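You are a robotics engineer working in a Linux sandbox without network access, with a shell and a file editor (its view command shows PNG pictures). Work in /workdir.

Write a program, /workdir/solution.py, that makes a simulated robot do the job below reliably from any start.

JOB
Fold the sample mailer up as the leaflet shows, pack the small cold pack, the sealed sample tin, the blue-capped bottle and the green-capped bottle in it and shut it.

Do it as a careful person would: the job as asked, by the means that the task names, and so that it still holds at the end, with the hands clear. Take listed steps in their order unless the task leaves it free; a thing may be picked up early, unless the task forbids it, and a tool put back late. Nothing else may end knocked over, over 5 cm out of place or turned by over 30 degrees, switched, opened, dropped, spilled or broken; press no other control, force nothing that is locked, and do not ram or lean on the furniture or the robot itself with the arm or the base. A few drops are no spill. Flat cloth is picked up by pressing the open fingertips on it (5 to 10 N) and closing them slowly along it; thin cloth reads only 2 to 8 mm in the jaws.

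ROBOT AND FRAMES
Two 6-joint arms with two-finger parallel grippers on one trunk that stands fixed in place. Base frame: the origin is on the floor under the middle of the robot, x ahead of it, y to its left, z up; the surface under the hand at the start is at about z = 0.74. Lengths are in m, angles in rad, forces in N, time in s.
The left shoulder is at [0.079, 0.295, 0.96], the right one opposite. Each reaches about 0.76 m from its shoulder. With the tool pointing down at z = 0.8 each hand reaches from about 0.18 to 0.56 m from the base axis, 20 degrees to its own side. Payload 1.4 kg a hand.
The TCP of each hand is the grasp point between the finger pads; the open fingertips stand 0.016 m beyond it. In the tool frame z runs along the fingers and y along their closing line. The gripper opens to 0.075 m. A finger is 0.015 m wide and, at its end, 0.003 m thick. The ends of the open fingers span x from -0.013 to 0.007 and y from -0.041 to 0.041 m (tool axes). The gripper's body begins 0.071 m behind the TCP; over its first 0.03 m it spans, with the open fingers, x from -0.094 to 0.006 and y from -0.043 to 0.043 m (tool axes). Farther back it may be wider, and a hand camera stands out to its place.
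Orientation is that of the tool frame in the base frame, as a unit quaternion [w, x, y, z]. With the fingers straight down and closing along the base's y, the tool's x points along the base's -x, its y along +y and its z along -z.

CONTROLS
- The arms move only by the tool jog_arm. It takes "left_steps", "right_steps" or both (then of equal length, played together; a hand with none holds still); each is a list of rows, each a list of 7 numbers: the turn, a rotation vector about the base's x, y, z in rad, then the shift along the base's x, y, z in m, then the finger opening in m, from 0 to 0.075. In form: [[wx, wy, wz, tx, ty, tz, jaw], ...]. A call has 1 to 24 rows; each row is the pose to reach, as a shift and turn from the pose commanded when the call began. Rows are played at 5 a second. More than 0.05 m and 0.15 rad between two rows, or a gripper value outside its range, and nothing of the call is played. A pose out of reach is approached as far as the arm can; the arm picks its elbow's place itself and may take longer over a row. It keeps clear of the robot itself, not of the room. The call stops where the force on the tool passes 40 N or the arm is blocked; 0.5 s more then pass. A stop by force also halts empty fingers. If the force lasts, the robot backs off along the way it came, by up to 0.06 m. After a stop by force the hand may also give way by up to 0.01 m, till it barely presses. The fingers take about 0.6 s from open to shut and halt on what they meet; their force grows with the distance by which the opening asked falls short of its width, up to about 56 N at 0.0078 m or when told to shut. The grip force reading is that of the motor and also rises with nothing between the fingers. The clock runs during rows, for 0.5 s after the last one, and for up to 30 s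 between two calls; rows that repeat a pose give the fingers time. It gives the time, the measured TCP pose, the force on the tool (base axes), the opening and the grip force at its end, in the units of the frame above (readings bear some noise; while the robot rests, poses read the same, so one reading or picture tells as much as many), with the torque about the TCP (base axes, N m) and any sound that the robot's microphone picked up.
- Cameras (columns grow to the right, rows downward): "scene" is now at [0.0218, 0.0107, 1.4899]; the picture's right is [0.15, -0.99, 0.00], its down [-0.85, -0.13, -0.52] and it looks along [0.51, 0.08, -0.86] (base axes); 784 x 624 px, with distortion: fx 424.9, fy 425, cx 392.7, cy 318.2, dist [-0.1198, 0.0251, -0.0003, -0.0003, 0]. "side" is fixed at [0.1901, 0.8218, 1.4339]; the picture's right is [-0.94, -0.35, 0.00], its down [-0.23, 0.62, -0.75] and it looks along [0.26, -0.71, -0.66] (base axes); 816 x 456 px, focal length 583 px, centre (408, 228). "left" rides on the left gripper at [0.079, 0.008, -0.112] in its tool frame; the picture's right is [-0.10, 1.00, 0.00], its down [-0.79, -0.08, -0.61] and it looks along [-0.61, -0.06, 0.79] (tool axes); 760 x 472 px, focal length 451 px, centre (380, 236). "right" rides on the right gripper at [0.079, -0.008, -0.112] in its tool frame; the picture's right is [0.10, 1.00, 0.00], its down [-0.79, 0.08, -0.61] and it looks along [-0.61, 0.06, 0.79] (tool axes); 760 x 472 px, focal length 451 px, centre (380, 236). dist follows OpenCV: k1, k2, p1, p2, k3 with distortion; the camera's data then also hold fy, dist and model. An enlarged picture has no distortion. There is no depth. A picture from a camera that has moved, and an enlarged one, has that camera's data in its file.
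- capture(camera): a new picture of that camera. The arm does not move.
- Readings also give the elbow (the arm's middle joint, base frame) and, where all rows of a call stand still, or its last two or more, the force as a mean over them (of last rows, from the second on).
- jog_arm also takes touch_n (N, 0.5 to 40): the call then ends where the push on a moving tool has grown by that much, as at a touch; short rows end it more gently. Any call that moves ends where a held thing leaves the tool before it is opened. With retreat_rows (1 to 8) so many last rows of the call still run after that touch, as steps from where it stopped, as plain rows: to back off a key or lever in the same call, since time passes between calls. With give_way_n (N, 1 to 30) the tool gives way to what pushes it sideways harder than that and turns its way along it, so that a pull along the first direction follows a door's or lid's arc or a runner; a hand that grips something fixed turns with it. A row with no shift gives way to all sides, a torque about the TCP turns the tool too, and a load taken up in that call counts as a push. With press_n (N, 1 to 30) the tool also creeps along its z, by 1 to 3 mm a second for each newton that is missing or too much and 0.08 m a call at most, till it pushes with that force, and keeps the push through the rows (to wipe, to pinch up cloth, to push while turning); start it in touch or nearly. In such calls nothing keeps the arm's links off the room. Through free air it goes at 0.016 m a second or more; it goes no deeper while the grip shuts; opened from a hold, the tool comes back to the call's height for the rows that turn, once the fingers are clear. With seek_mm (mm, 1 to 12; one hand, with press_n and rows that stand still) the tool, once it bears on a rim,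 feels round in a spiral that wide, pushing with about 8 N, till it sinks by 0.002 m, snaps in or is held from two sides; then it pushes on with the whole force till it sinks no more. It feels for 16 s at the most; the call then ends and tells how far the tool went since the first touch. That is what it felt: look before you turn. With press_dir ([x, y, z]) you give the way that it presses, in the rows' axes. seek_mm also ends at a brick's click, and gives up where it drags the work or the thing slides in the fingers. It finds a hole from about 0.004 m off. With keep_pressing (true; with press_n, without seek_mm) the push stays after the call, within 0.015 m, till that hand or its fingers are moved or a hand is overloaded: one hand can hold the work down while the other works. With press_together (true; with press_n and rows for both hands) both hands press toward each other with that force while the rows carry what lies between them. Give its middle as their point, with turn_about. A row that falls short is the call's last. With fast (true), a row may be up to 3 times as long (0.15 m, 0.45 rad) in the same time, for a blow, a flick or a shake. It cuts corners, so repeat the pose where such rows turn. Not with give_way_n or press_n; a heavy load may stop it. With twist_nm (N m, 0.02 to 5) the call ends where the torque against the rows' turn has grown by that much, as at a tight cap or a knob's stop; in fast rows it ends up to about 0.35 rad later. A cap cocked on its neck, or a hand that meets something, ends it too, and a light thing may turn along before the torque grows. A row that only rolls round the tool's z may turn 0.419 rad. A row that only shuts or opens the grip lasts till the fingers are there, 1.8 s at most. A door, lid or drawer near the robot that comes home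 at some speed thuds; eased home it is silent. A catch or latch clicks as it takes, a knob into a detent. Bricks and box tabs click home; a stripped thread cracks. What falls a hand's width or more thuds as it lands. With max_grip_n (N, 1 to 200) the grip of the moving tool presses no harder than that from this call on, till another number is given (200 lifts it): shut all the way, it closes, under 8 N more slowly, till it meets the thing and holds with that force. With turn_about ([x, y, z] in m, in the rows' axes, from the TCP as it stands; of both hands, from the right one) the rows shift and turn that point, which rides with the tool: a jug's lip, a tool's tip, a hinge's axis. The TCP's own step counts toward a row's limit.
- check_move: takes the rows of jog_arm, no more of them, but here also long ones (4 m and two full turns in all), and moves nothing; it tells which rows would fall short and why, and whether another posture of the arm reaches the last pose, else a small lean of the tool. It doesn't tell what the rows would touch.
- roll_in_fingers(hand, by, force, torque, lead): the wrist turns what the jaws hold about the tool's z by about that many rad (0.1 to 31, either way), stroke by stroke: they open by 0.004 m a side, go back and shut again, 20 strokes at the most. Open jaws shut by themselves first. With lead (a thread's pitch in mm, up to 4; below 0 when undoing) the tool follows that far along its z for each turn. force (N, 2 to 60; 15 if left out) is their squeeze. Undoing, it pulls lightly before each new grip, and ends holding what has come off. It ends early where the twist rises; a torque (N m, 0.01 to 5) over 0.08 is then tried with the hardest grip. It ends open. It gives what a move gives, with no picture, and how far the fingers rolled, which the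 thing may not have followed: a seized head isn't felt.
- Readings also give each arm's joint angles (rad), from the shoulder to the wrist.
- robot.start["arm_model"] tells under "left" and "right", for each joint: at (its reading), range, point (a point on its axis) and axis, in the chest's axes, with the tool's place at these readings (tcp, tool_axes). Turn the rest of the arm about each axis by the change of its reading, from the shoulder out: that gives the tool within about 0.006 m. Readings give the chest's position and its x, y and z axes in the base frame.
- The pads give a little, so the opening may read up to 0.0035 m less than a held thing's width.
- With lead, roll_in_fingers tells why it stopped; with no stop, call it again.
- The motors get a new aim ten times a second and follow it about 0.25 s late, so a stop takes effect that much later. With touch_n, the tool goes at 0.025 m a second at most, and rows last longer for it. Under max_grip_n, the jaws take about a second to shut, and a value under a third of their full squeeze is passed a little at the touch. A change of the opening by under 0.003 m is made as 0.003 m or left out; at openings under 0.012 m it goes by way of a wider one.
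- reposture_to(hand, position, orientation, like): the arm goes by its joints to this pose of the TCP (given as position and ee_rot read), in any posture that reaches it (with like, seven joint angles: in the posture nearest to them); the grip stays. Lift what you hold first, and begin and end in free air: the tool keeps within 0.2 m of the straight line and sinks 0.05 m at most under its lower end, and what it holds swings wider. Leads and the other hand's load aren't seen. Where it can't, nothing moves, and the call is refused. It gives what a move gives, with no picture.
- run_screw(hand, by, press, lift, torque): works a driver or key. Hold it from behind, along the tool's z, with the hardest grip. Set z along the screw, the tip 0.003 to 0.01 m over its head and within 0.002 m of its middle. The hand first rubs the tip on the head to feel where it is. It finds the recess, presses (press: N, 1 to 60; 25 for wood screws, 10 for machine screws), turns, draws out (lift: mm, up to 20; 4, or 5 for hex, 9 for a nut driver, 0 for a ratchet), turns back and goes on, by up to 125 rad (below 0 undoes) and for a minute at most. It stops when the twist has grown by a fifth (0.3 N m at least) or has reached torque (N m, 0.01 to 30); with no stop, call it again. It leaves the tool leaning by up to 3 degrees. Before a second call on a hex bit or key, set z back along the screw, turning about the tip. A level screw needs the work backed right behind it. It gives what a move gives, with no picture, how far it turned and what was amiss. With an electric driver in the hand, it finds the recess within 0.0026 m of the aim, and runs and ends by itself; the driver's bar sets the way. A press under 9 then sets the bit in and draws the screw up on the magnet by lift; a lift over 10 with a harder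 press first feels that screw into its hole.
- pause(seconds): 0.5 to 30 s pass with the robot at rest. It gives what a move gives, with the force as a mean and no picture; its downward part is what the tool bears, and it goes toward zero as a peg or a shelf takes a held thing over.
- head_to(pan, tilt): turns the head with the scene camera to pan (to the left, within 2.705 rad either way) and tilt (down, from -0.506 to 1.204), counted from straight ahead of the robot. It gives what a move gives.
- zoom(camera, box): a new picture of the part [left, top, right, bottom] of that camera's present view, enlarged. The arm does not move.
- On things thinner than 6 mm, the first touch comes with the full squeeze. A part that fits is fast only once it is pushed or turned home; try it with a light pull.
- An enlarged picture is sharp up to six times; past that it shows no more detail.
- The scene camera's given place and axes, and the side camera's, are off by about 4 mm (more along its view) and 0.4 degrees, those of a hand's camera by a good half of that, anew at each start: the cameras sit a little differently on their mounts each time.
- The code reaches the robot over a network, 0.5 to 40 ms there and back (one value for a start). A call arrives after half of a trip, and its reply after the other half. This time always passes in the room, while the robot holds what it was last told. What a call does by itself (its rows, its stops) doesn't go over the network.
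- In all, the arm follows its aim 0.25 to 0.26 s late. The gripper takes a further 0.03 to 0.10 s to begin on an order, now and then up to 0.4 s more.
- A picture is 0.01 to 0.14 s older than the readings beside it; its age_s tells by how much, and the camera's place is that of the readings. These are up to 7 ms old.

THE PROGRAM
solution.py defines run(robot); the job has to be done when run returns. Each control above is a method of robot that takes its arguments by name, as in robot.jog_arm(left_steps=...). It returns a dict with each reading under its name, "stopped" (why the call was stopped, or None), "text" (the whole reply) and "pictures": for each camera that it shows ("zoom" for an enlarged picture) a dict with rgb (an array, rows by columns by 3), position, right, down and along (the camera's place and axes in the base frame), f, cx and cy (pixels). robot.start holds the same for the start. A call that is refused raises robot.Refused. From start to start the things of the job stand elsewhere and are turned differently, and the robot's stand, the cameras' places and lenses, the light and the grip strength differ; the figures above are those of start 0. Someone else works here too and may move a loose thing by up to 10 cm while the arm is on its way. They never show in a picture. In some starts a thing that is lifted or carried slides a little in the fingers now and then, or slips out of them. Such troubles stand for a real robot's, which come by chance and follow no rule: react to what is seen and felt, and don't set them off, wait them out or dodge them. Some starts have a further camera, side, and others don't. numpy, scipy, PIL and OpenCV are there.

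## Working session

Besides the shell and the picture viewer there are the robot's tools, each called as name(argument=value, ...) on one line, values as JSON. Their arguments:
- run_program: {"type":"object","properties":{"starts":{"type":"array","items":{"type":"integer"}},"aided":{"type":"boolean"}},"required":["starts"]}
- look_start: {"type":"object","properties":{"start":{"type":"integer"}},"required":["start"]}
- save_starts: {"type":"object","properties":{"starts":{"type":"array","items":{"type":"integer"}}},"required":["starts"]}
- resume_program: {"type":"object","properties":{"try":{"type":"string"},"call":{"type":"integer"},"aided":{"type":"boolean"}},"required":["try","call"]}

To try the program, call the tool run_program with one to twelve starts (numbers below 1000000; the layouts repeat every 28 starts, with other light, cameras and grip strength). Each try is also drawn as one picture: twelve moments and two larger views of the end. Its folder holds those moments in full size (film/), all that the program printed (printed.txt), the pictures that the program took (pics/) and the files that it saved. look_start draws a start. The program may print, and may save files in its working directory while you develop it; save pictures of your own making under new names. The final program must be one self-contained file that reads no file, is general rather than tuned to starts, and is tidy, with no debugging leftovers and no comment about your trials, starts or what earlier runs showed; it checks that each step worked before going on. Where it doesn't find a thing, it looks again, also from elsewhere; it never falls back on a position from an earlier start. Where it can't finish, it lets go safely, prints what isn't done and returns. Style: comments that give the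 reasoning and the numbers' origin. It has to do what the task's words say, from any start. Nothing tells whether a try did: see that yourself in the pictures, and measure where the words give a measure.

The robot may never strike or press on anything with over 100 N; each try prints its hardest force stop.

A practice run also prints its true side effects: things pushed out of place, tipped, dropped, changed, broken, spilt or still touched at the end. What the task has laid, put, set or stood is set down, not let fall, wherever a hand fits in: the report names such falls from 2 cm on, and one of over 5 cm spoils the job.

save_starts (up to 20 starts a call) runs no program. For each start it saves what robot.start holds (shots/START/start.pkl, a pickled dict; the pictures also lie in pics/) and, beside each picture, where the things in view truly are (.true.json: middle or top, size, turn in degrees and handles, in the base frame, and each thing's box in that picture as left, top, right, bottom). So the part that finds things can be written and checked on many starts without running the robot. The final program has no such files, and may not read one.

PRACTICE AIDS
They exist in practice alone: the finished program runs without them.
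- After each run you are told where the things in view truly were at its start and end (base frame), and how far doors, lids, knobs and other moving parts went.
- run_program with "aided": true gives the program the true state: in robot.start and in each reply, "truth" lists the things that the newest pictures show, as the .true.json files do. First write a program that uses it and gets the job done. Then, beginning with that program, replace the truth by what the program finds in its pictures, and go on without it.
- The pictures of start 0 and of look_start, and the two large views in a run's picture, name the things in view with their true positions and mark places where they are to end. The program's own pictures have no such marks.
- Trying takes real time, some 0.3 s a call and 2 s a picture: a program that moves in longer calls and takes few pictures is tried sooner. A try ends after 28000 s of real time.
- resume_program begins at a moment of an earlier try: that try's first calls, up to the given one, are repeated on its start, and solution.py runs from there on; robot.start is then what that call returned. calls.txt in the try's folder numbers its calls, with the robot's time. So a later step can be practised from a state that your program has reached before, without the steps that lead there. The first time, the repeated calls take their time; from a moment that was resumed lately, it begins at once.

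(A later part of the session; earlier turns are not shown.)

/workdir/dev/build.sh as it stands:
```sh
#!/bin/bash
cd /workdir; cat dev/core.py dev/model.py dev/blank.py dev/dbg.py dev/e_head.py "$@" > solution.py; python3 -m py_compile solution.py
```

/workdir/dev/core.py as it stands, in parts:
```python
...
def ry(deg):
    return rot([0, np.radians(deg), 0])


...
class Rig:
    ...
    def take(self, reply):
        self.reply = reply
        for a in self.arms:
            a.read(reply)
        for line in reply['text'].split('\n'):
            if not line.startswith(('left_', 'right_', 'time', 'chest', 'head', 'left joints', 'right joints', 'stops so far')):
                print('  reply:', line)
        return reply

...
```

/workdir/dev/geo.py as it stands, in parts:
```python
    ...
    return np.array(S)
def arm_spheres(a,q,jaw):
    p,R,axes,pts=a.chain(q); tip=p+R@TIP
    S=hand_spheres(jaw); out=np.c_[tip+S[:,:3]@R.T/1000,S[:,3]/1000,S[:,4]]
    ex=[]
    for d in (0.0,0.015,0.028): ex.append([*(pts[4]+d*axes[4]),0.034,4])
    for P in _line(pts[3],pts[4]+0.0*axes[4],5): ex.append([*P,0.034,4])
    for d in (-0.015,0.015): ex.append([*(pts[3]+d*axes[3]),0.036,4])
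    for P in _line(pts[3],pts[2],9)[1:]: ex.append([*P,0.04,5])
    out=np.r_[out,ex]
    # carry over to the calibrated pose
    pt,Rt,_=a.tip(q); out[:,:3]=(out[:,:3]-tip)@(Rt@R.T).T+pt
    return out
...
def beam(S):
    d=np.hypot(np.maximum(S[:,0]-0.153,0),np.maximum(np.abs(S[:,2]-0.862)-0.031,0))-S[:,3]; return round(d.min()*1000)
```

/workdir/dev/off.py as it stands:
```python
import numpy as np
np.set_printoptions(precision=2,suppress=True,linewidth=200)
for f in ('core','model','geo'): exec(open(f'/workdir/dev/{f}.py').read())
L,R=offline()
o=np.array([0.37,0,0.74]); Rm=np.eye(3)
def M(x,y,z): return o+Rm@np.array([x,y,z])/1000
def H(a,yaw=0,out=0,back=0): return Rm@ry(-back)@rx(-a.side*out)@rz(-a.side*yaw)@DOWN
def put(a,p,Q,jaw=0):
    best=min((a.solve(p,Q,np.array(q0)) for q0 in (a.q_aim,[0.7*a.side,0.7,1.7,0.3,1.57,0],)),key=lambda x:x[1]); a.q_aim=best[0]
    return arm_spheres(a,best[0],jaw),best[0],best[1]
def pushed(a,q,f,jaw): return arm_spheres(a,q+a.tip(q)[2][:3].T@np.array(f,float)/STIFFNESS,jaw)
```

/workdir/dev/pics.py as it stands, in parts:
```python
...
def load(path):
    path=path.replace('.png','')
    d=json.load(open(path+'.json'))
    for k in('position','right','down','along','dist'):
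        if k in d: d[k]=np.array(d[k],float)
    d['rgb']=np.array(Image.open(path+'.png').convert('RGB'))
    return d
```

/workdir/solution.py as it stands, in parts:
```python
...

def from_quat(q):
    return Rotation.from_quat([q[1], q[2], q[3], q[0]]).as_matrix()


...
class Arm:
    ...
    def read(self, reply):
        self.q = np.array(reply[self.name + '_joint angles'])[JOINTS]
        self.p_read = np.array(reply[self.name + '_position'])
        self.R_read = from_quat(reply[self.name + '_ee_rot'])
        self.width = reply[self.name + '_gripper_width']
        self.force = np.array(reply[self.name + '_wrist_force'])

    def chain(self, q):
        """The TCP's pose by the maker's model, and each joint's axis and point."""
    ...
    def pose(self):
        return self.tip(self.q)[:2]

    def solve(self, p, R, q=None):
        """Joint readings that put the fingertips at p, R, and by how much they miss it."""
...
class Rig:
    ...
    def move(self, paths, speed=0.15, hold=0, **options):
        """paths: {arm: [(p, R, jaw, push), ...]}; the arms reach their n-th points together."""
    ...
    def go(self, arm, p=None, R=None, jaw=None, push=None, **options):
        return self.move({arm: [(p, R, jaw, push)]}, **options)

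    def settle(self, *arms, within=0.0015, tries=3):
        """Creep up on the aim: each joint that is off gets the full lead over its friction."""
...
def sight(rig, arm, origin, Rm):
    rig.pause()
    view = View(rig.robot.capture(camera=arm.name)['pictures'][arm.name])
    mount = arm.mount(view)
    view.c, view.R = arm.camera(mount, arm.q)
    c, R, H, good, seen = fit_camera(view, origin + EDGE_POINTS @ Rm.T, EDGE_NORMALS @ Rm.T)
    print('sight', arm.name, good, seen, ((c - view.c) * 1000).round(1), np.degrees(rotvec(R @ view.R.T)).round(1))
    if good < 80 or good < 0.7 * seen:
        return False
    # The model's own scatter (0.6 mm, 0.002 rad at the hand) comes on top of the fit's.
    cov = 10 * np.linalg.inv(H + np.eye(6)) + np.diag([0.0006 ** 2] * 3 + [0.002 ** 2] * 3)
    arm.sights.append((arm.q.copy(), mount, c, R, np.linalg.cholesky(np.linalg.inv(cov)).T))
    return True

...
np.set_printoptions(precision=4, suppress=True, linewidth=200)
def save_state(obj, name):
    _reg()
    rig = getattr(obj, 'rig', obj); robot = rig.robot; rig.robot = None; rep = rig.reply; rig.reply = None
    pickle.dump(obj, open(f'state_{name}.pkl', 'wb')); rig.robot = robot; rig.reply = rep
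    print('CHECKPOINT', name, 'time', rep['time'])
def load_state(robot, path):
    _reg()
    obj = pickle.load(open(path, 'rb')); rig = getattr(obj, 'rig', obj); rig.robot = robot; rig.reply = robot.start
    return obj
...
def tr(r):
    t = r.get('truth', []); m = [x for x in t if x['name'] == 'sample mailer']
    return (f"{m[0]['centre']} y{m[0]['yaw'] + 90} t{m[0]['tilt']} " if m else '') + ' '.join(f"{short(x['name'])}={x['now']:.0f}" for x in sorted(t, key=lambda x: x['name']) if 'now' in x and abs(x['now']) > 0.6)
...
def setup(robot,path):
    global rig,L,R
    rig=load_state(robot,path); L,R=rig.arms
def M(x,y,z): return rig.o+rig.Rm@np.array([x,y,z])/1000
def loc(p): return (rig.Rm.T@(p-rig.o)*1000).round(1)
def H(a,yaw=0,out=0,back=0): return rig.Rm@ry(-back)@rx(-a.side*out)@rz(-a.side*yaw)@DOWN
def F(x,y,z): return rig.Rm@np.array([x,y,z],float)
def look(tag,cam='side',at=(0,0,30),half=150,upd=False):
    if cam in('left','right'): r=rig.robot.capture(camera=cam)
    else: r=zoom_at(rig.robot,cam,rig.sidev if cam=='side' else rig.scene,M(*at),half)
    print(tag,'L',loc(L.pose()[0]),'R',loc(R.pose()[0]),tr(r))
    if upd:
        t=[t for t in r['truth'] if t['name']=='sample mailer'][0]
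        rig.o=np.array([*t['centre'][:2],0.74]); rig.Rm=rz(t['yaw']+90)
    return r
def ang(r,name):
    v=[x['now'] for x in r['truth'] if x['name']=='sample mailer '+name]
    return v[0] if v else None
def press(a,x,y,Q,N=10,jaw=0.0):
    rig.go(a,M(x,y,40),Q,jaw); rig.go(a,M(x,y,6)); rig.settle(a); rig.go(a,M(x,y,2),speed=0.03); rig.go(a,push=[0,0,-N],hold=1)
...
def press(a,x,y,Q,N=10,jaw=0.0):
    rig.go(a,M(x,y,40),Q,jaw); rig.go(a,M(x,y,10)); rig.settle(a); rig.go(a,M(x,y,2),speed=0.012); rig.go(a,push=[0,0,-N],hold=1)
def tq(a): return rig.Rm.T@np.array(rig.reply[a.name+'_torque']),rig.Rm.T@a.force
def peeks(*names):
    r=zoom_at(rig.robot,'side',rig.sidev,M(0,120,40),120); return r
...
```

View /tmp/m.png

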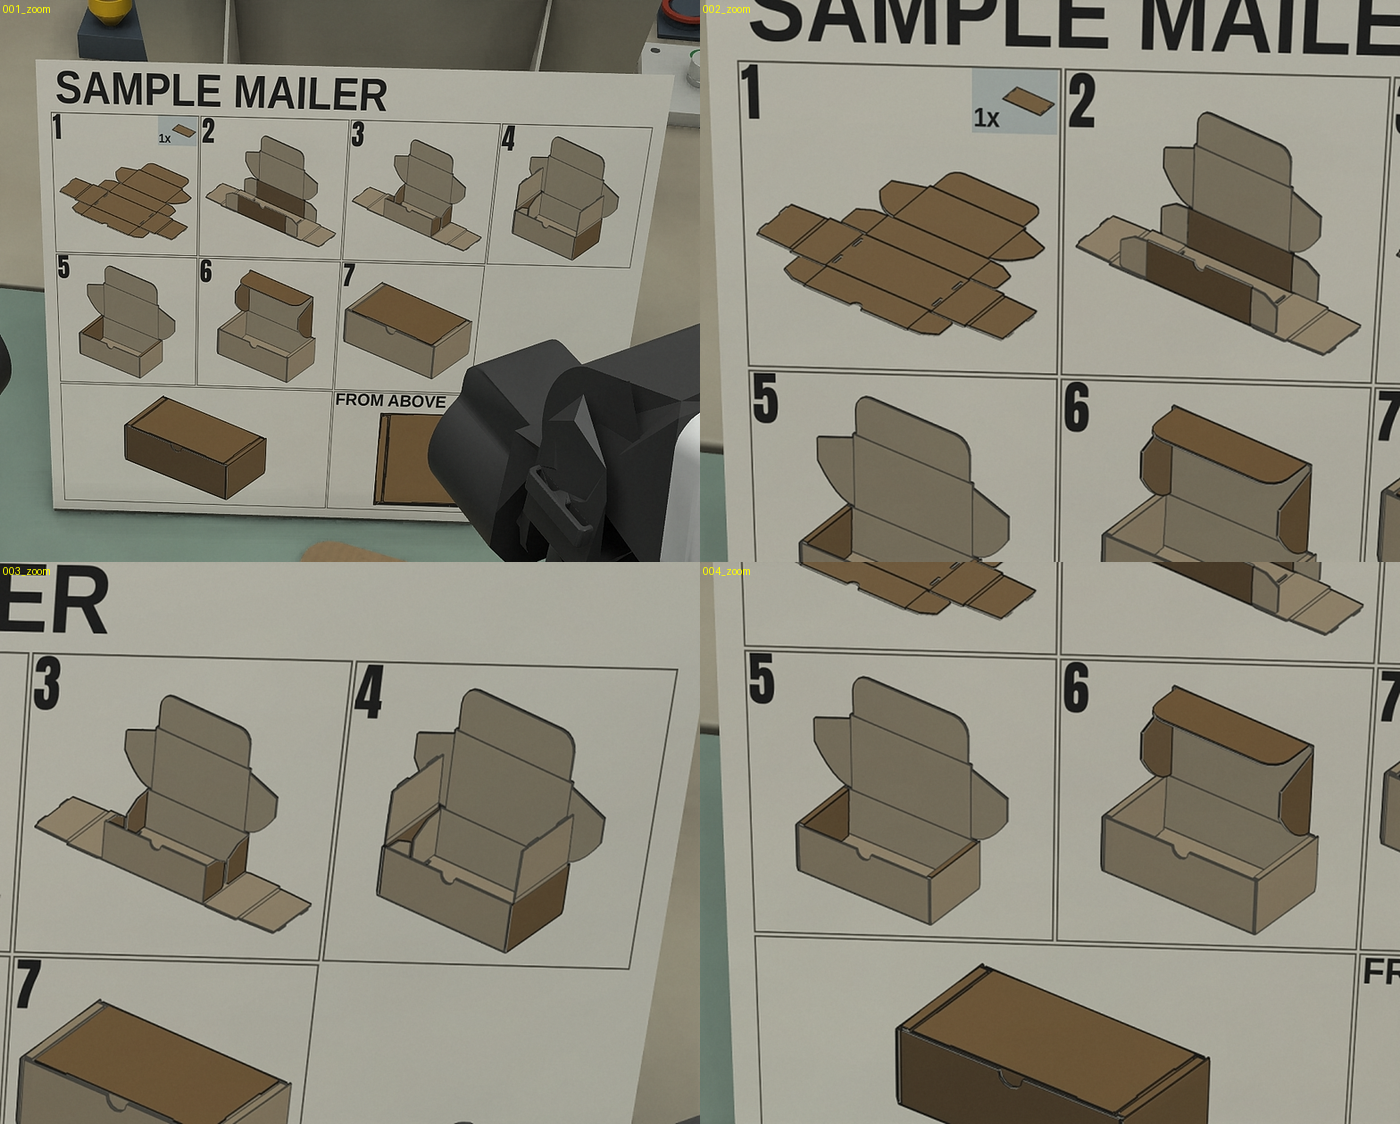

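```bash
cd /workdir; cat > dev/dry.py <<'EOF'
"""dry run of solution.py against an ideal robot: python errors, IK misses, arm-arm and beam gaps"""
import sys, os, pickle, numpy as np
os.makedirs('/tmp/dry',exist_ok=True); os.chdir('/tmp/dry')
G={'__name__':'devmod'}; exec(open('/workdir/solution.py').read(),G); exec(open('/workdir/dev/geo.py').read(),G)
class Fake:
    class Refused(Exception): pass
    def __init__(s):
        s.s0=pickle.load(open('/workdir/shots/0/start.pkl','rb')); s.arms={n:G['Arm'](n,s.s0) for n in ('left','right')}
        s.t=0; s.n=0; s.jaw={n:0.075 for n in s.arms}; s.start=dict(s.s0); s.rig=None
        s.truth=None
    def sync(s,rig):
        s.rig=rig
        for a in rig.arms: b=s.arms[a.name]; b.q=a.q.copy(); b.cmd=a.cmd; s.jaw[a.name]=a.jaw
    def reply(s):
        r={'time':round(s.t,1),'stopped':None,'text':'','pictures':{k:s.s0['pictures']['scene' if k=='zoom' else k] for k in ('left','right','scene','side','zoom')}}
        o,Rm=s.rig.o,s.rig.Rm
        r['truth']=[{'name':'sample mailer','centre':[*o[:2].round(3),0.741],'yaw':round(np.degrees(np.arctan2(Rm[1,0],Rm[0,0]))-90),'tilt':0}]+[{'name':'sample mailer '+n,'now':float(os.environ.get('ANG',30))} for n in G['PANELS'] if n!='base' and os.environ.get('ANG')]
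        for n,a in s.arms.items():
            p,R=a.chain(a.q)[:2]; r[n+'_joint angles']=list(np.insert(a.q,2,0)); r[n+'_position']=list(p); r[n+'_ee_rot']=G['to_quat'](R)
            r[n+'_gripper_width']=s.jaw[n]; r[n+'_wrist_force']=[0,0,0]; r[n+'_torque']=[0,0,0]; r[n+'_gripper_force']=0
        return r
    def goto(s,n,p,R):
        a=s.arms[n]; a.q,miss=a.solve(p+R@G['TIP'],R,a.q); return miss
    def check(s):
        S={n:G['arm_spheres'](a,a.q,s.jaw[n]) for n,a in s.arms.items()}
        return G['gap'](S['left'],S['right']),min(G['beam'](x) for x in S.values())
    def jog_arm(s,**k):
        s.n+=1; rows={n:k[n+'_steps'] for n in s.arms if n+'_steps' in k}; c0={n:s.arms[n].cmd for n in rows}; worst=((999,),999); miss=0
        for i in range(len(next(iter(rows.values())))):
            for n in rows:
                r=rows[n][i]; a=s.arms[n]; a.cmd=(c0[n][0]+r[3:6],G['rot'](r[:3])@c0[n][1]); miss=max(miss,s.goto(n,*a.cmd)); s.jaw[n]=r[6]
            s.t+=0.2
            if i%3==0 or i==len(rows[n])-1:
                g,b=s.check(); worst=(min(worst[0],g),min(worst[1],b))
        s.t+=0.5
        if worst[0][0]<25 or worst[1]<15 or miss>0.003: print(f'  DRY call {s.n}: gap {worst[0]} beam {worst[1]} miss {miss:.3f}', [f.lineno for f in __import__('traceback').extract_stack()[1:-3]][-3:])
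        return s.reply()
    def reposture_to(s,hand,position,orientation,like=None):
        s.arms[hand].cmd=(np.array(position),G['from_quat'](orientation)); s.goto(hand,*s.arms[hand].cmd); s.t+=2; return s.reply()
    def pause(s,seconds): s.t+=seconds; return s.reply()
    def capture(s,camera): return s.reply()
    def zoom(s,camera,box): return s.reply()
    def head_to(s,**k): return s.reply()
robot=Fake(); ls=G['load_state']
def load_state(rb,path):
    obj=ls(rb,path); rb.sync(getattr(obj,'rig',obj)); return obj
G['load_state']=load_state; G['save_state']=lambda *a: None
G['run'](robot); print('dry time',round(robot.t),'calls',robot.n)
EOF
cat > dev/x.py <<'EOF'
def elift(a,hinge,out,Lp,Q,jaw,f,down=1.5,zs=(6,12,20,28),sp=0.02):
    hinge=np.array(hinge,float); out=np.array(out,float); n=F(*out,0)
    sy=np.sign(Q[:,1]@n); oy=np.array([0,sy*(jaw/2 if jaw else -.003),0]); off=Q@oy
    P=lambda r,z: M(*(hinge+out*r),z)-off
    def fin():
        p=loc(a.pose()[0]+a.pose()[1]@oy); return np.array([(p[:2]-hinge)@out,p[2]]).round(1)
    rig.go(a,P(Lp+14,40),Q,jaw); rig.go(a,P(Lp+9,6)); rig.settle(a)
    rig.go(a,P(Lp+8,0),speed=0.012); rig.go(a,push=[0,0,-2]);log=[fin()]
    rig.go(a,P(Lp,0),push=-f*n+[0,0,-down],speed=0.015,hold=2); log.append(fin())
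    for z in zs:
        rig.go(a,P(np.sqrt(Lp*Lp-z*z),z),push=-f*n,speed=sp); log.append(fin())
    r=peeks(); print('lift',jaw,f,down,*log,tr(r))
    return P,sum(ang(r,'left '+k) or 0 for k in ('outer wall','wall top','inner wall'))
@guard
def run(robot):
    setup(robot,'/workdir/runs/022_start0/state_sq.pkl')
    press(R,0,-65,H(R,90,35,8),15)
    for tilt,back,jaw,f in ((13,12,0.04,4),(8,12,0.04,5),(13,0,0.04,4),(13,0,0.04,6),(5,0,0.04,4),(12,12,0,4),(13,12,0.04,4),(8,12,0.04,5)):
        P,a=elift(L,(0,103.3),(0,1),134.7,H(L,0,tilt,back),jaw,f)
        k=globals().setdefault('K',[0]); k[0]+=1
        if k[0]>=7 and a>8: break
        rig.go(L,P(150,28),speed=0.05); rig.go(L,P(150,55)); rig.go(L,P(125,55)); rig.go(L,P(125,10)); rig.go(L,P(125,2),speed=0.02); rig.go(L,P(125,30))
    else: return
    rig.move({L:[(P(133*np.cos(t),133*np.sin(t)),None,None,-F(0,3,0)*(1-t)) for t in np.radians(np.arange(16,51,5))]},speed=0.03)
    print('up',tr(peeks()))
    rig.go(L,P(125,100)); rig.go(L,P(165,90),jaw=0); r=look('rel',at=(0,150,40),half=120)
    if sum(ang(r,'left '+k) or 0 for k in ('outer wall','wall top','inner wall'))<10: return
    save_state(rig,'side')
    Q=H(L,0,55,0)
    rig.go(L,M(0,265,25),Q); rig.go(L,M(0,255,8)); 
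    W=lambda th,r=52: M(0,103.3+r*np.cos(np.radians(th))+5*np.sin(np.radians(th)),1.5+r*np.sin(np.radians(th))-5*np.cos(np.radians(th)))
    rig.go(L,M(0,215,10),speed=0.05); now=30
    for th,wait in ((60,0),(75,0),(90,0),(90,10),(105,0),(120,0),(135,0)):
        rig.move({L:[(W(t),H(L,0,55 if t<70 else 40,0),0,F(0,-2*np.sin(np.radians(t)),2*np.cos(np.radians(t)))) for t in np.arange(now,th+1,5)]},speed=0.05,hold=3); t1=tq(L)[1]
        if wait: rig.pause(wait)
        a1=tr(peeks())[22:]; p=loc(L.pose()[0])
        now=max(th-55,25); rig.move({L:[(W(t),H(L,0,55 if t<70 else 40,0)) for t in np.arange(th,now-1,-5)]},speed=0.05)
        a2=tr(peeks())[22:]; rig.pause(3); a3=tr(peeks())[22:]; print('==',th,wait,p,t1,a1,'|',a2,'|',a3)
EOF
dev/build.sh dev/x.py; ANG=30 python3 dev/dry.py | cut -c1-150 | tail -30; python3 -c "import mujoco" 
```

```text
  reply: 
  reply: 
  reply: 
== 60 0 [  1.3 126.3  57.8] [0. 0. 0.] float64(-0.013), 0.741] y2 t0 BW=30 F=30 FW=30 LBE=30 LFE=30 LIW=30 LOW=30 LWT=30 LW=30 lid=30 RBE=30 RFE=30 RI
  reply: 
  reply: 
  reply: 
== 75 0 [  6.9 111.2  67.3] [0. 0. 0.] float64(-0.013), 0.741] y2 t0 BW=30 F=30 FW=30 LBE=30 LFE=30 LIW=30 LOW=30 LWT=30 LW=30 lid=30 RBE=30 RFE=30 RI
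  reply: 
  reply: 
  reply: 
== 90 0 [ 7.7 98.1 68.3] [0. 0. 0.] float64(-0.013), 0.741] y2 t0 BW=30 F=30 FW=30 LBE=30 LFE=30 LIW=30 LOW=30 LWT=30 LW=30 lid=30 RBE=30 RFE=30 RIW=3
  reply: 
  reply: 
  reply: 
  reply: 
== 90 10 [ 7.7 98.1 68.3] [0. 0. 0.] float64(-0.013), 0.741] y2 t0 BW=30 F=30 FW=30 LBE=30 LFE=30 LIW=30 LOW=30 LWT=30 LW=30 lid=30 RBE=30 RFE=30 RIW=
  reply: 
  reply: 
  reply: 
== 105 0 [ 3.1 86.7 54.5] [0. 0. 0.] float64(-0.013), 0.741] y2 t0 BW=30 F=30 FW=30 LBE=30 LFE=30 LIW=30 LOW=30 LWT=30 LW=30 lid=30 RBE=30 RFE=30 RIW=
  reply: 
  reply: 
  reply: 
== 120 0 [ 2.2 75.5 46.9] [0. 0. 0.] float64(-0.013), 0.741] y2 t0 BW=30 F=30 FW=30 LBE=30 LFE=30 LIW=30 LOW=30 LWT=30 LW=30 lid=30 RBE=30 RFE=30 RIW=
  reply: 
  reply: 
  reply: 
== 135 0 [ 1.7 66.  37.2] [0. 0. 0.] float64(-0.013), 0.741] y2 t0 BW=30 F=30 FW=30 LBE=30 LFE=30 LIW=30 LOW=30 LWT=30 LW=30 lid=30 RBE=30 RFE=30 RIW=
dry time 212 calls 147
```

```bash
cd /workdir; sed -i "s/if not line.startswith(('left_'/if line and not line.startswith(('left_'/" dev/core.py; dev/build.sh dev/x.py; ANG=30 python3 dev/dry.py | grep -E "DRY|miss|dry|Error"
```

```text
dry time 212 calls 147
```

resume_program(try="runs/022_start0", call=86, aided=true)

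```text
start 0: the program ran to its end; ended at 238 s after 137 calls; force stops 0; side effects: ml box is still touched; picture: runs/023_start0/film.png
truly, at the start (base frame, m): sample mailer middle [0.434, 0.024, 0.741], turned -102.0 degrees; small cold pack middle [0.553, -0.292, 0.749], turned -42.0 degrees; sample mailer inside top [0.438, 0.023, 0.743], turned -102.0 degrees; sealed sample tin middle [0.346, -0.294, 0.751], turned 144.0 degrees; blue-capped bottle middle [0.389, 0.423, 0.753], turned -12.0 degrees; green-capped bottle middle [0.626, 0.329, 0.753], turned -111.0 degrees; sample mailer right front ear middle [0.324, -0.079, 0.741], turned to -0.0 degrees (shut 90.0, open 0.0); sample mailer left front ear middle [0.377, 0.163, 0.741], turned to -0.0 degrees (shut 90.0, open 0.0); sample mailer right outer wall middle [0.405, -0.109, 0.741], turned to -0.0 degrees (shut 90.0, open 0.0); sample mailer right wall top middle [0.397, -0.144, 0.741], turned to 0.0 degrees (shut 90.0, open 0.0); sample mailer right inner wall middle [0.39, -0.179, 0.741], turned to 0.0 degrees (shut 90.0, open 0.0); sample mailer front wall middle [0.35, 0.042, 0.741], turned to 0.0 degrees (shut 90.0, open 0.0); sample mailer left wall top middle [0.47, 0.192, 0.741], turned to 0.0 degrees (shut 90.0, open 0.0); sample mailer left outer wall middle [0.463, 0.157, 0.741], turned to -0.0 degrees (shut 90.0, open 0.0); sample mailer left inner wall middle [0.478, 0.226, 0.741], turned to 0.0 degrees (shut 90.0, open 0.0); sample mailer right back ear middle [0.49, -0.115, 0.741], turned to 0.0 degrees (shut 90.0, open 0.0)
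truly, at the end (base frame, m): sample mailer middle [0.421, -0.012, 0.741], turned -88.0 degrees; sample mailer inside top [0.425, -0.012, 0.743], turned -88.0 degrees; sealed sample tin middle [0.346, -0.294, 0.751], turned 144.0 degrees; blue-capped bottle middle [0.389, 0.423, 0.753], turned -12.0 degrees; green-capped bottle middle [0.626, 0.329, 0.753], turned -111.0 degrees; sample mailer right outer wall middle [0.426, -0.148, 0.742], turned to 0.0 degrees (shut 90.0, open 0.0); sample mailer right wall top middle [0.427, -0.184, 0.742], turned to 0.2 degrees (shut 90.0, open 0.0); sample mailer right back ear middle [0.51, -0.133, 0.742], turned to 0.1 degrees (shut 90.0, open 0.0); sample mailer right front ear middle [0.34, -0.139, 0.742], turned to 0.0 degrees (shut 90.0, open 0.0); sample mailer back wall middle [0.508, -0.009, 0.742], turned to 0.0 degrees (shut 90.0, open 0.0); sample mailer front wall middle [0.335, -0.015, 0.742], turned to 0.1 degrees (shut 90.0, open 0.0); sample mailer left inner wall middle [0.414, 0.195, 0.742], turned to 0.3 degrees (shut 90.0, open 0.0); sample mailer right inner wall middle [0.428, -0.219, 0.742], turned to -0.0 degrees (shut 90.0, open 0.0); sample mailer left wall top middle [0.416, 0.159, 0.742], turned to 0.2 degrees (shut 90.0, open 0.0); sample mailer left outer wall middle [0.417, 0.124, 0.742], turned to 0.2 degrees (shut 90.0, open 0.0); sample mailer right lid wing middle [0.597, -0.123, 0.742], turned to 0.0 degrees (shut 90.0, open 0.0)
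truly, parts that move: sample mailer right front ear turns from 90 (shut) to 0 (open) degrees: -0 at the start, -0 to -0 on the way, 0 at the end; sample mailer left front ear turns from 90 (shut) to 0 (open) degrees: -0 at the start, -0 to 0.1 on the way, 0.1 at the end; sample mailer right outer wall turns from 90 (shut) to 0 (open) degrees: -0 at the start, -0 to 0.1 on the way, 0 at the end; sample mailer right wall top turns from 90 (shut) to 0 (open) degrees: 0 at the start, 0 to 0.2 on the way, 0.2 at the end; sample mailer right inner wall turns from 90 (shut) to 0 (open) degrees: 0 at the start, 0 to 0 on the way, -0 at the end; sample mailer front wall turns from 90 (shut) to 0 (open) degrees: 0 at the start, 0 to 0.2 on the way, 0.1 at the end; sample mailer left wall top turns from 90 (shut) to 0 (open) degrees: 0 at the start, -0.1 to 9.4 on the way, 0.2 at the end; sample mailer left outer wall turns from 90 (shut) to 0 (open) degrees: -0 at the start, -0 to 6.8 on the way, 0.2 at the end
lift 0.04 4 1.5 [143.2  -0.6] [133.    0.2] [120.9   9.1] [117.5  16.2] [116.1  23.9] [114.   31.8] [0.421, -0.012, 0.741] y2.0 t0 
lift 0.04 5 1.5 [144.4  -0.4] [133.   -0.4] [114.6  10.3] [110.8  15.6] [110.1  23.7] [108.9  32.5] [0.421, -0.012, 0.741] y2.0 t0 
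lift 0.04 4 1.5 [142.5  -1.3] [133.6  -0.8] [133.5   5.8] [132.8  12.2] [131.1  21.1] [129.8  28.7] [0.421, -0.012, 0.741] y2.0 t0 LIW=6 LOW=6 LWT=7
lift 0.04 6 1.5 [142.2  -1.3] [132.9  -0.6] [132.6   6.6] [131.9  12.8] [130.2  21.1] [127.7  30.3] [0.421, -0.012, 0.741] y2.0 t0 LIW=9 LOW=4 LWT=9
lift 0.04 4 1.5 [144.1  -1.1] [133.2  -1.5] [133.    6.2] [132.6  12.2] [131.5  20.6] [129.5  28.2] [0.421, -0.012, 0.741] y2.0 t0 LIW=6 LOW=7 LWT=6
lift 0 4 1.5 [141.8   0.1] [132.5  -0. ] [118.2   9.7] [116.4  15.7] [114.7  25.3] [113.3  33.7] [0.421, -0.012, 0.741] y2.0 t0 
lift 0.04 4 1.5 [142.2   0.1] [133.   -0.5] [116.9   9.2] [115.   15.6] [114.9  23.1] [112.3  32.2] [0.421, -0.012, 0.741] y2.0 t0 
lift 0.04 5 1.5 [142.1  -0.3] [132.8   0.4] [132.4   6.5] [132.5  13.9] [130.5  21.9] [128.3  30.2] [0.421, -0.012, 0.741] y2.0 t0 LIW=8 LOW=5 LWT=8
up [0.421, -0.012, 0.741] y2.0 t0 
rel L [  1.2 248.4  95.5] R [  0.9 -66.2   3.4] [0.421, -0.012, 0.741] y2.0 t0
```

```bash
cd /workdir
python3 - <<'EOF'
s=open('/workdir/dev/x.py').read()
i=s.index("    for tilt,back,jaw,f in"); j=s.index("    rig.go(L,P(125,100))")
s=s[:i]+"""    P,a=elift(L,(0,103.3),(0,1),134.7,H(L,0,10,0),0.04,4)
    if a<8: return
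    for z,r,tilt in ((40,124,14),(55,113,20),(70,98,25),(80,80,25)):
        Q=H(L,0,tilt,0); rig.go(L,M(0,103.3+r,z)-Q@[0,0.02,0],Q,push=F(0,-4,0),speed=0.03); print('up',loc(L.pose()[0]+L.pose()[1]@[0,.02,0]),tr(peeks()))
"""+s[j:]
s=s.replace("rig.go(L,P(125,100)); rig.go(L,P(165,90),jaw=0)","rig.go(L,P(135,85),speed=0.05); rig.go(L,P(175,90),jaw=0)")
open('/workdir/dev/x.py','w').write(s)
EOF
dev/build.sh dev/x.py; ANG=30 python3 dev/dry.py | grep -E "DRY|miss|dry|Error"
```

```text
dry time 114 calls 42
```

resume_program(try="runs/022_start0", call=86, aided=true)

```text
start 0: the program ran to its end; ended at 135 s after 26 calls; force stops 0; side effects: ml box is still touched; picture: runs/024_start0/film.png
truly, at the start (base frame, m): sample mailer middle [0.434, 0.024, 0.741], turned -102.0 degrees; small cold pack middle [0.553, -0.292, 0.749], turned -42.0 degrees; sample mailer inside top [0.438, 0.023, 0.743], turned -102.0 degrees; sealed sample tin middle [0.346, -0.294, 0.751], turned 144.0 degrees; blue-capped bottle middle [0.389, 0.423, 0.753], turned -12.0 degrees; green-capped bottle middle [0.626, 0.329, 0.753], turned -111.0 degrees; sample mailer right front ear middle [0.324, -0.079, 0.741], turned to -0.0 degrees (shut 90.0, open 0.0); sample mailer left front ear middle [0.377, 0.163, 0.741], turned to -0.0 degrees (shut 90.0, open 0.0); sample mailer right outer wall middle [0.405, -0.109, 0.741], turned to -0.0 degrees (shut 90.0, open 0.0); sample mailer right wall top middle [0.397, -0.144, 0.741], turned to 0.0 degrees (shut 90.0, open 0.0); sample mailer right inner wall middle [0.39, -0.179, 0.741], turned to 0.0 degrees (shut 90.0, open 0.0); sample mailer front wall middle [0.35, 0.042, 0.741], turned to 0.0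 degrees (shut 90.0, open 0.0); sample mailer left wall top middle [0.47, 0.192, 0.741], turned to 0.0 degrees (shut 90.0, open 0.0); sample mailer left outer wall middle [0.463, 0.157, 0.741], turned to -0.0 degrees (shut 90.0, open 0.0); sample mailer left inner wall middle [0.478, 0.226, 0.741], turned to 0.0 degrees (shut 90.0, open 0.0); sample mailer right back ear middle [0.49, -0.115, 0.741], turned to 0.0 degrees (shut 90.0, open 0.0)
truly, at the end (base frame, m): sample mailer middle [0.42, -0.012, 0.741], turned -88.0 degrees; sample mailer inside top [0.424, -0.012, 0.743], turned -88.0 degrees; sealed sample tin middle [0.346, -0.294, 0.751], turned 144.0 degrees; blue-capped bottle middle [0.389, 0.423, 0.753], turned -12.0 degrees; green-capped bottle middle [0.626, 0.329, 0.753], turned -111.0 degrees; sample mailer right outer wall middle [0.425, -0.148, 0.741], turned to 0.0 degrees (shut 90.0, open 0.0); sample mailer right back ear middle [0.509, -0.133, 0.742], turned to 0.1 degrees (shut 90.0, open 0.0); sample mailer right wall top middle [0.426, -0.184, 0.742], turned to 0.2 degrees (shut 90.0, open 0.0); sample mailer right front ear middle [0.339, -0.139, 0.742], turned to 0.0 degrees (shut 90.0, open 0.0); sample mailer back wall middle [0.507, -0.009, 0.741], turned to 0.0 degrees (shut 90.0, open 0.0); sample mailer left inner wall middle [0.413, 0.194, 0.748], turned to -0.6 degrees (shut 90.0, open 0.0); sample mailer front wall middle [0.334, -0.015, 0.742], turned to 0.2 degrees (shut 90.0, open 0.0); sample mailer right inner wall middle [0.427, -0.219, 0.742], turned to -0.0 degrees (shut 90.0, open 0.0); sample mailer left wall top middle [0.414, 0.159, 0.742], turned to 9.5 degrees (shut 90.0, open 0.0); sample mailer left outer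 wall middle [0.415, 0.124, 0.741], turned to -0.0 degrees (shut 90.0, open 0.0); sample mailer right lid wing middle [0.596, -0.122, 0.742], turned to 0.0 degrees (shut 90.0, open 0.0)
truly, parts that move: sample mailer right front ear turns from 90 (shut) to 0 (open) degrees: -0 at the start, -0 to -0 on the way, 0 at the end; sample mailer left front ear turns from 90 (shut) to 0 (open) degrees: -0 at the start, -0 to 0.1 on the way, 0.1 at the end; sample mailer right outer wall turns from 90 (shut) to 0 (open) degrees: -0 at the start, -0 to -0 on the way, 0 at the end; sample mailer right wall top turns from 90 (shut) to 0 (open) degrees: 0 at the start, 0 to 0.2 on the way, 0.2 at the end; sample mailer right inner wall turns from 90 (shut) to 0 (open) degrees: 0 at the start, 0 to 0 on the way, -0 at the end; sample mailer front wall turns from 90 (shut) to 0 (open) degrees: 0 at the start, 0 to 0.2 on the way, 0.2 at the end; sample mailer left wall top turns from 90 (shut) to 0 (open) degrees: 0 at the start, 0 to 29.5 on the way, 9.5 at the end; sample mailer left outer wall turns from 90 (shut) to 0 (open) degrees: -0 at the start, -0 to 7.9 on the way, -0 at the end
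lift 0.04 4 1.5 [143.3  -1.4] [132.8  -1.1] [133.1   4.3] [132.6  11.8] [131.   20.1] [129.6  27.6] [0.42, -0.012, 0.741] y2.0 t0 LIW=6 LOW=6 LWT=6
up [  0.8 227.3  41.4] [0.42, -0.012, 0.741] y2.0 t0 LIW=11 LOW=8 LWT=11
up [  1.3 213.2  59.5] [0.42, -0.012, 0.741] y2.0 t0 LIW=15 LOW=6 LWT=30
up [ -0.3 184.6  75.3] [0.42, -0.012, 0.741] y2.0 t0 LWT=10
up [  0.2 163.8  84.1] [0.42, -0.012, 0.741] y2.0 t0 LWT=10
rel L [  1.2 255.7  94.8] R [  1.2 -66.2   3.5] [0.42, -0.012, 0.741] y2.0 t0 LWT=10
```

```bash
cd /workdir
python3 - <<'EOF'
s=open('/workdir/dev/x.py').read()
i=s.index("    P,a=elift(L"); j=s.index("    W=lambda th")
s=s[:i]+"""    for k in range(3):
        P,a=elift(L,(0,103.3),(0,1),134.7,H(L,0,10,0),0.0,4)
        if a>8: break
        rig.go(L,P(150,28),speed=0.05)
    else: return
    for z,r,tilt,f in ((28,130,30,3),(26,124,50,2),(22,105,52,1),(20,80,52,0),(20,60,52,0)):
        Q=H(L,0,tilt,0); rig.go(L,M(0,103.3+r,z)+Q@[0,0.003,0],Q,push=F(0,-f,0),speed=0.03); print('up',loc(L.pose()[0]),tr(r:=peeks()))
        if not ang(r,'left outer wall')>2: return
    save_state(rig,'side')
"""+s[j:]
s=s.replace("rig.go(L,M(0,215,10),speed=0.05); now=30","now=30")
s=s.replace("F(0,-2*np.sin(np.radians(t)),2*np.cos(np.radians(t)))","F(0,-np.sin(np.radians(t)),np.cos(np.radians(t)))")
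s=s.replace("((60,0),(75,0),(90,0),(90,10),(105,0),(120,0),(135,0))","((60,0),(75,0),(90,0),(90,10),(105,0),(120,0),(135,0),(150,0))")
open('/workdir/dev/x.py','w').write(s)
EOF
dev/build.sh dev/x.py; ANG=30 python3 dev/dry.py | grep -E "DRY|miss|dry|Error"
```

```text
dry time 119 calls 40
```

resume_program(try="runs/022_start0", call=86, aided=true)

```text
start 0: the program ran to its end; ended at 130 s after 19 calls; force stops 0; side effects: ml box is still touched; picture: runs/025_start0/film.png
truly, at the start (base frame, m): sample mailer middle [0.434, 0.024, 0.741], turned -102.0 degrees; small cold pack middle [0.553, -0.292, 0.749], turned -42.0 degrees; sample mailer inside top [0.438, 0.023, 0.743], turned -102.0 degrees; sealed sample tin middle [0.346, -0.294, 0.751], turned 144.0 degrees; blue-capped bottle middle [0.389, 0.423, 0.753], turned -12.0 degrees; green-capped bottle middle [0.626, 0.329, 0.753], turned -111.0 degrees; sample mailer right front ear middle [0.324, -0.079, 0.741], turned to -0.0 degrees (shut 90.0, open 0.0); sample mailer left front ear middle [0.377, 0.163, 0.741], turned to -0.0 degrees (shut 90.0, open 0.0); sample mailer right outer wall middle [0.405, -0.109, 0.741], turned to -0.0 degrees (shut 90.0, open 0.0); sample mailer right wall top middle [0.397, -0.144, 0.741], turned to 0.0 degrees (shut 90.0, open 0.0); sample mailer right inner wall middle [0.39, -0.179, 0.741], turned to 0.0 degrees (shut 90.0, open 0.0); sample mailer front wall middle [0.35, 0.042, 0.741], turned to 0.0 degrees (shut 90.0, open 0.0); sample mailer left wall top middle [0.47, 0.192, 0.741], turned to 0.0 degrees (shut 90.0, open 0.0); sample mailer left outer wall middle [0.463, 0.157, 0.741], turned to -0.0 degrees (shut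 90.0, open 0.0); sample mailer left inner wall middle [0.478, 0.226, 0.741], turned to 0.0 degrees (shut 90.0, open 0.0); sample mailer right back ear middle [0.49, -0.115, 0.741], turned to 0.0 degrees (shut 90.0, open 0.0)
truly, at the end (base frame, m): sample mailer middle [0.42, -0.013, 0.741], turned -88.0 degrees; sample mailer inside top [0.424, -0.012, 0.743], turned -88.0 degrees; sealed sample tin middle [0.346, -0.294, 0.751], turned 144.0 degrees; blue-capped bottle middle [0.389, 0.423, 0.753], turned -12.0 degrees; green-capped bottle middle [0.626, 0.329, 0.753], turned -111.0 degrees; sample mailer left inner wall middle [0.413, 0.194, 0.742], turned to 0.1 degrees (shut 90.0, open 0.0); sample mailer right outer wall middle [0.424, -0.148, 0.741], turned to 0.0 degrees (shut 90.0, open 0.0); sample mailer left wall top middle [0.414, 0.159, 0.742], turned to -0.0 degrees (shut 90.0, open 0.0); sample mailer right wall top middle [0.425, -0.184, 0.742], turned to 0.2 degrees (shut 90.0, open 0.0); sample mailer right front ear middle [0.339, -0.139, 0.742], turned to 0.0 degrees (shut 90.0, open 0.0); sample mailer right back ear middle [0.509, -0.133, 0.742], turned to 0.1 degrees (shut 90.0, open 0.0); sample mailer left outer wall middle [0.415, 0.123, 0.742], turned to 0.0 degrees (shut 90.0, open 0.0); sample mailer front wall middle [0.333, -0.015, 0.742], turned to 0.2 degrees (shut 90.0, open 0.0); sample mailer back wall middle [0.506, -0.01, 0.741], turned to 0.0 degrees (shut 90.0, open 0.0); sample mailer right inner wall middle [0.427, -0.22, 0.742], turned to -0.0 degrees (shut 90.0, open 0.0); sample mailer left front ear middle [0.33, 0.108, 0.742], turned to 0.1 degrees (shut 90.0, open 0.0)
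truly, parts that move: sample mailer right front ear turns from 90 (shut) to 0 (open) degrees: -0 at the start, -0 to -0 on the way, 0 at the end; sample mailer left front ear turns from 90 (shut) to 0 (open) degrees: -0 at the start, -0 to 0.1 on the way, 0.1 at the end; sample mailer right outer wall turns from 90 (shut) to 0 (open) degrees: -0 at the start, -0 to -0 on the way, 0 at the end; sample mailer right wall top turns from 90 (shut) to 0 (open) degrees: 0 at the start, 0 to 0.2 on the way, 0.2 at the end; sample mailer right inner wall turns from 90 (shut) to 0 (open) degrees: 0 at the start, 0 to 0 on the way, -0 at the end; sample mailer front wall turns from 90 (shut) to 0 (open) degrees: 0 at the start, 0 to 0.2 on the way, 0.2 at the end; sample mailer left wall top turns from 90 (shut) to 0 (open) degrees: 0 at the start, 0 to 6.1 on the way, -0 at the end; sample mailer left outer wall turns from 90 (shut) to 0 (open) degrees: -0 at the start, -0 to 6.5 on the way, 0 at the end
lift 0.0 4 1.5 [143.4  -1.1] [132.6  -1. ] [131.9   5. ] [131.1  11.7] [130.6  19.7] [128.9  27.5] [0.42, -0.013, 0.741] y2.0 t0 LIW=6 LOW=6 LWT=6
up [ -3.6 222.8  28.9] [0.42, -0.013, 0.741] y2.0 t0
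```

```bash
cd /workdir
cat > /tmp/a.py <<'EOF'
exec(open('/workdir/dev/off.py').read())
print(L.limits)
for x0 in (0.33,0.37,0.42,0.48):
  for y in (40,70):
    for yaw in (90,-90):
      o=np.array([x0,0,0.74]); out=[]
      for ph in (0,20,40,50,60,70):
        Q=ry(ph)@H(L,yaw); s=np.sign(Q[0,1]); p=M(-47,y,3)-Q@[0,s*0.036,0]
        S,q,m=put(L,p,Q,0.072); out.append(f"{ph}:{m*1000:.0f} q4={q[3]:.2f} q5={q[4]:.2f} q6={q[5]:.2f} b{beam(S)}")
      print(x0,y,yaw,' | '.join(out[::1][i] for i in (0,2,3,4,5)))
EOF
python3 /tmp/a.py
```

```text
[[-2.58  3.02]
 [-1.54  2.06]
 [ 0.03  3.05]
 [-1.54  1.54]
 [ 0.03  3.11]
 [-2.06  2.06]]
0.33 40 90 0:0 q4=0.57 q5=1.57 q6=-0.55 b36 | 40:0 q4=1.38 q5=1.11 q6=-0.93 b83 | 50:10 q4=1.48 q5=1.03 q6=-1.00 b84 | 60:26 q4=1.48 q5=0.96 q6=-1.02 b86 | 70:41 q4=1.48 q5=0.89 q6=-1.04 b88
0.33 40 -90 0:33 q4=0.43 q5=1.41 q6=2.00 b51 | 40:5 q4=1.28 q5=1.19 q6=2.00 b83 | 50:1 q4=1.48 q5=1.15 q6=1.96 b87 | 60:16 q4=1.48 q5=1.08 q6=1.93 b89 | 70:32 q4=1.48 q5=1.01 q6=1.92 b92
0.33 70 90 0:0 q4=0.51 q5=1.57 q6=-0.60 b36 | 40:0 q4=1.33 q5=1.13 q6=-0.98 b83 | 50:7 q4=1.48 q5=1.07 q6=-1.06 b85 | 60:23 q4=1.48 q5=1.01 q6=-1.09 b86 | 70:39 q4=1.48 q5=0.95 q6=-1.10 b88
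0.33 70 -90 0:26 q4=0.38 q5=1.44 q6=2.00 b47 | 40:0 q4=1.23 q5=1.24 q6=2.00 b83 | 50:0 q4=1.45 q5=1.19 q6=1.91 b88 | 60:14 q4=1.48 q5=1.14 q6=1.88 b90 | 70:30 q4=1.48 q5=1.07 q6=1.86 b92
0.37 40 90 0:0 q4=0.62 q5=1.57 q6=-0.64 b75 | 40:4 q4=1.48 q5=1.14 q6=-0.97 b118 | 50:20 q4=1.48 q5=1.06 q6=-1.01 b119 | 60:35 q4=1.48 q5=0.99 q6=-1.02 b120 | 70:51 q4=1.48 q5=0.92 q6=-1.03 b122
0.37 40 -90 0:26 q4=0.48 q5=1.45 q6=2.00 b86 | 40:1 q4=1.39 q5=1.23 q6=2.00 b120 | 50:10 q4=1.48 q5=1.16 q6=1.96 b122 | 60:26 q4=1.48 q5=1.09 q6=1.94 b124 | 70:41 q4=1.48 q5=1.02 q6=1.94 b126
0.37 70 90 0:0 q4=0.56 q5=1.57 q6=-0.69 b75 | 40:0 q4=1.48 q5=1.17 q6=-1.03 b120 | 50:16 q4=1.48 q5=1.10 q6=-1.07 b120 | 60:33 q4=1.48 q5=1.04 q6=-1.09 b121 | 70:49 q4=1.48 q5=0.98 q6=-1.09 b123
0.37 70 -90 0:20 q4=0.44 q5=1.48 q6=2.00 b83 | 40:0 q4=1.35 q5=1.27 q6=1.95 b120 | 50:8 q4=1.48 q5=1.21 q6=1.90 b123 | 60:24 q4=1.48 q5=1.15 q6=1.89 b124 | 70:40 q4=1.48 q5=1.09 q6=1.88 b126
0.42 40 90 0:0 q4=0.71 q5=1.57 q6=-0.74 b124 | 40:16 q4=1.48 q5=1.17 q6=-0.99 b162 | 50:32 q4=1.48 q5=1.10 q6=-1.02 b163 | 60:48 q4=1.48 q5=1.02 q6=-1.03 b164 | 70:63 q4=1.48 q5=0.95 q6=-1.02 b166
0.42 40 -90 0:19 q4=0.57 q5=1.49 q6=2.00 b131 | 40:6 q4=1.48 q5=1.25 q6=1.98 b166 | 50:22 q4=1.48 q5=1.18 q6=1.96 b166 | 60:37 q4=1.48 q5=1.11 q6=1.96 b168 | 70:53 q4=1.48 q5=1.03 q6=1.97 b170
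0.42 70 90 0:0 q4=0.65 q5=1.57 q6=-0.79 b124 | 40:12 q4=1.48 q5=1.20 q6=-1.05 b163 | 50:29 q4=1.48 q5=1.14 q6=-1.08 b163 | 60:45 q4=1.48 q5=1.07 q6=-1.09 b164 | 70:62 q4=1.48 q5=1.01 q6=-1.08 b166
0.42 70 -90 0:13 q4=0.52 q5=1.51 q6=2.00 b129 | 40:4 q4=1.48 q5=1.29 q6=1.92 b166 | 50:20 q4=1.48 q5=1.23 q6=1.91 b167 | 60:36 q4=1.48 q5=1.16 q6=1.90 b168 | 70:52 q4=1.48 q5=1.09 q6=1.91 b170
0.48 40 90 0:0 q4=0.84 q5=1.57 q6=-0.84 b184 | 40:31 q4=1.48 q5=1.20 q6=-1.02 b160 | 50:47 q4=1.48 q5=1.13 q6=-1.03 b164 | 60:63 q4=1.48 q5=1.05 q6=-1.03 b167 | 70:79 q4=1.48 q5=0.97 q6=-1.01 b169
0.48 40 -90 0:12 q4=0.69 q5=1.52 q6=2.00 b188 | 40:20 q4=1.48 q5=1.27 q6=1.98 b183 | 50:36 q4=1.48 q5=1.19 q6=1.98 b185 | 60:52 q4=1.48 q5=1.11 q6=1.99 b186 | 70:67 q4=1.48 q5=1.03 q6=2.00 b186
0.48 70 90 0:0 q4=0.77 q5=1.57 q6=-0.89 b184 | 40:27 q4=1.48 q5=1.24 q6=-1.08 b169 | 50:44 q4=1.48 q5=1.17 q6=-1.09 b173 | 60:60 q4=1.48 q5=1.10 q6=-1.09 b176 | 70:77 q4=1.48 q5=1.03 q6=-1.08 b178
0.48 70 -90 0:6 q4=0.64 q5=1.55 q6=2.00 b186 | 40:18 q4=1.48 q5=1.30 q6=1.92 b190 | 50:34 q4=1.48 q5=1.24 q6=1.92 b191 | 60:51 q4=1.48 q5=1.17 q6=1.93 b192 | 70:67 q4=1.48 q5=1.09 q6=1.96 b193
```

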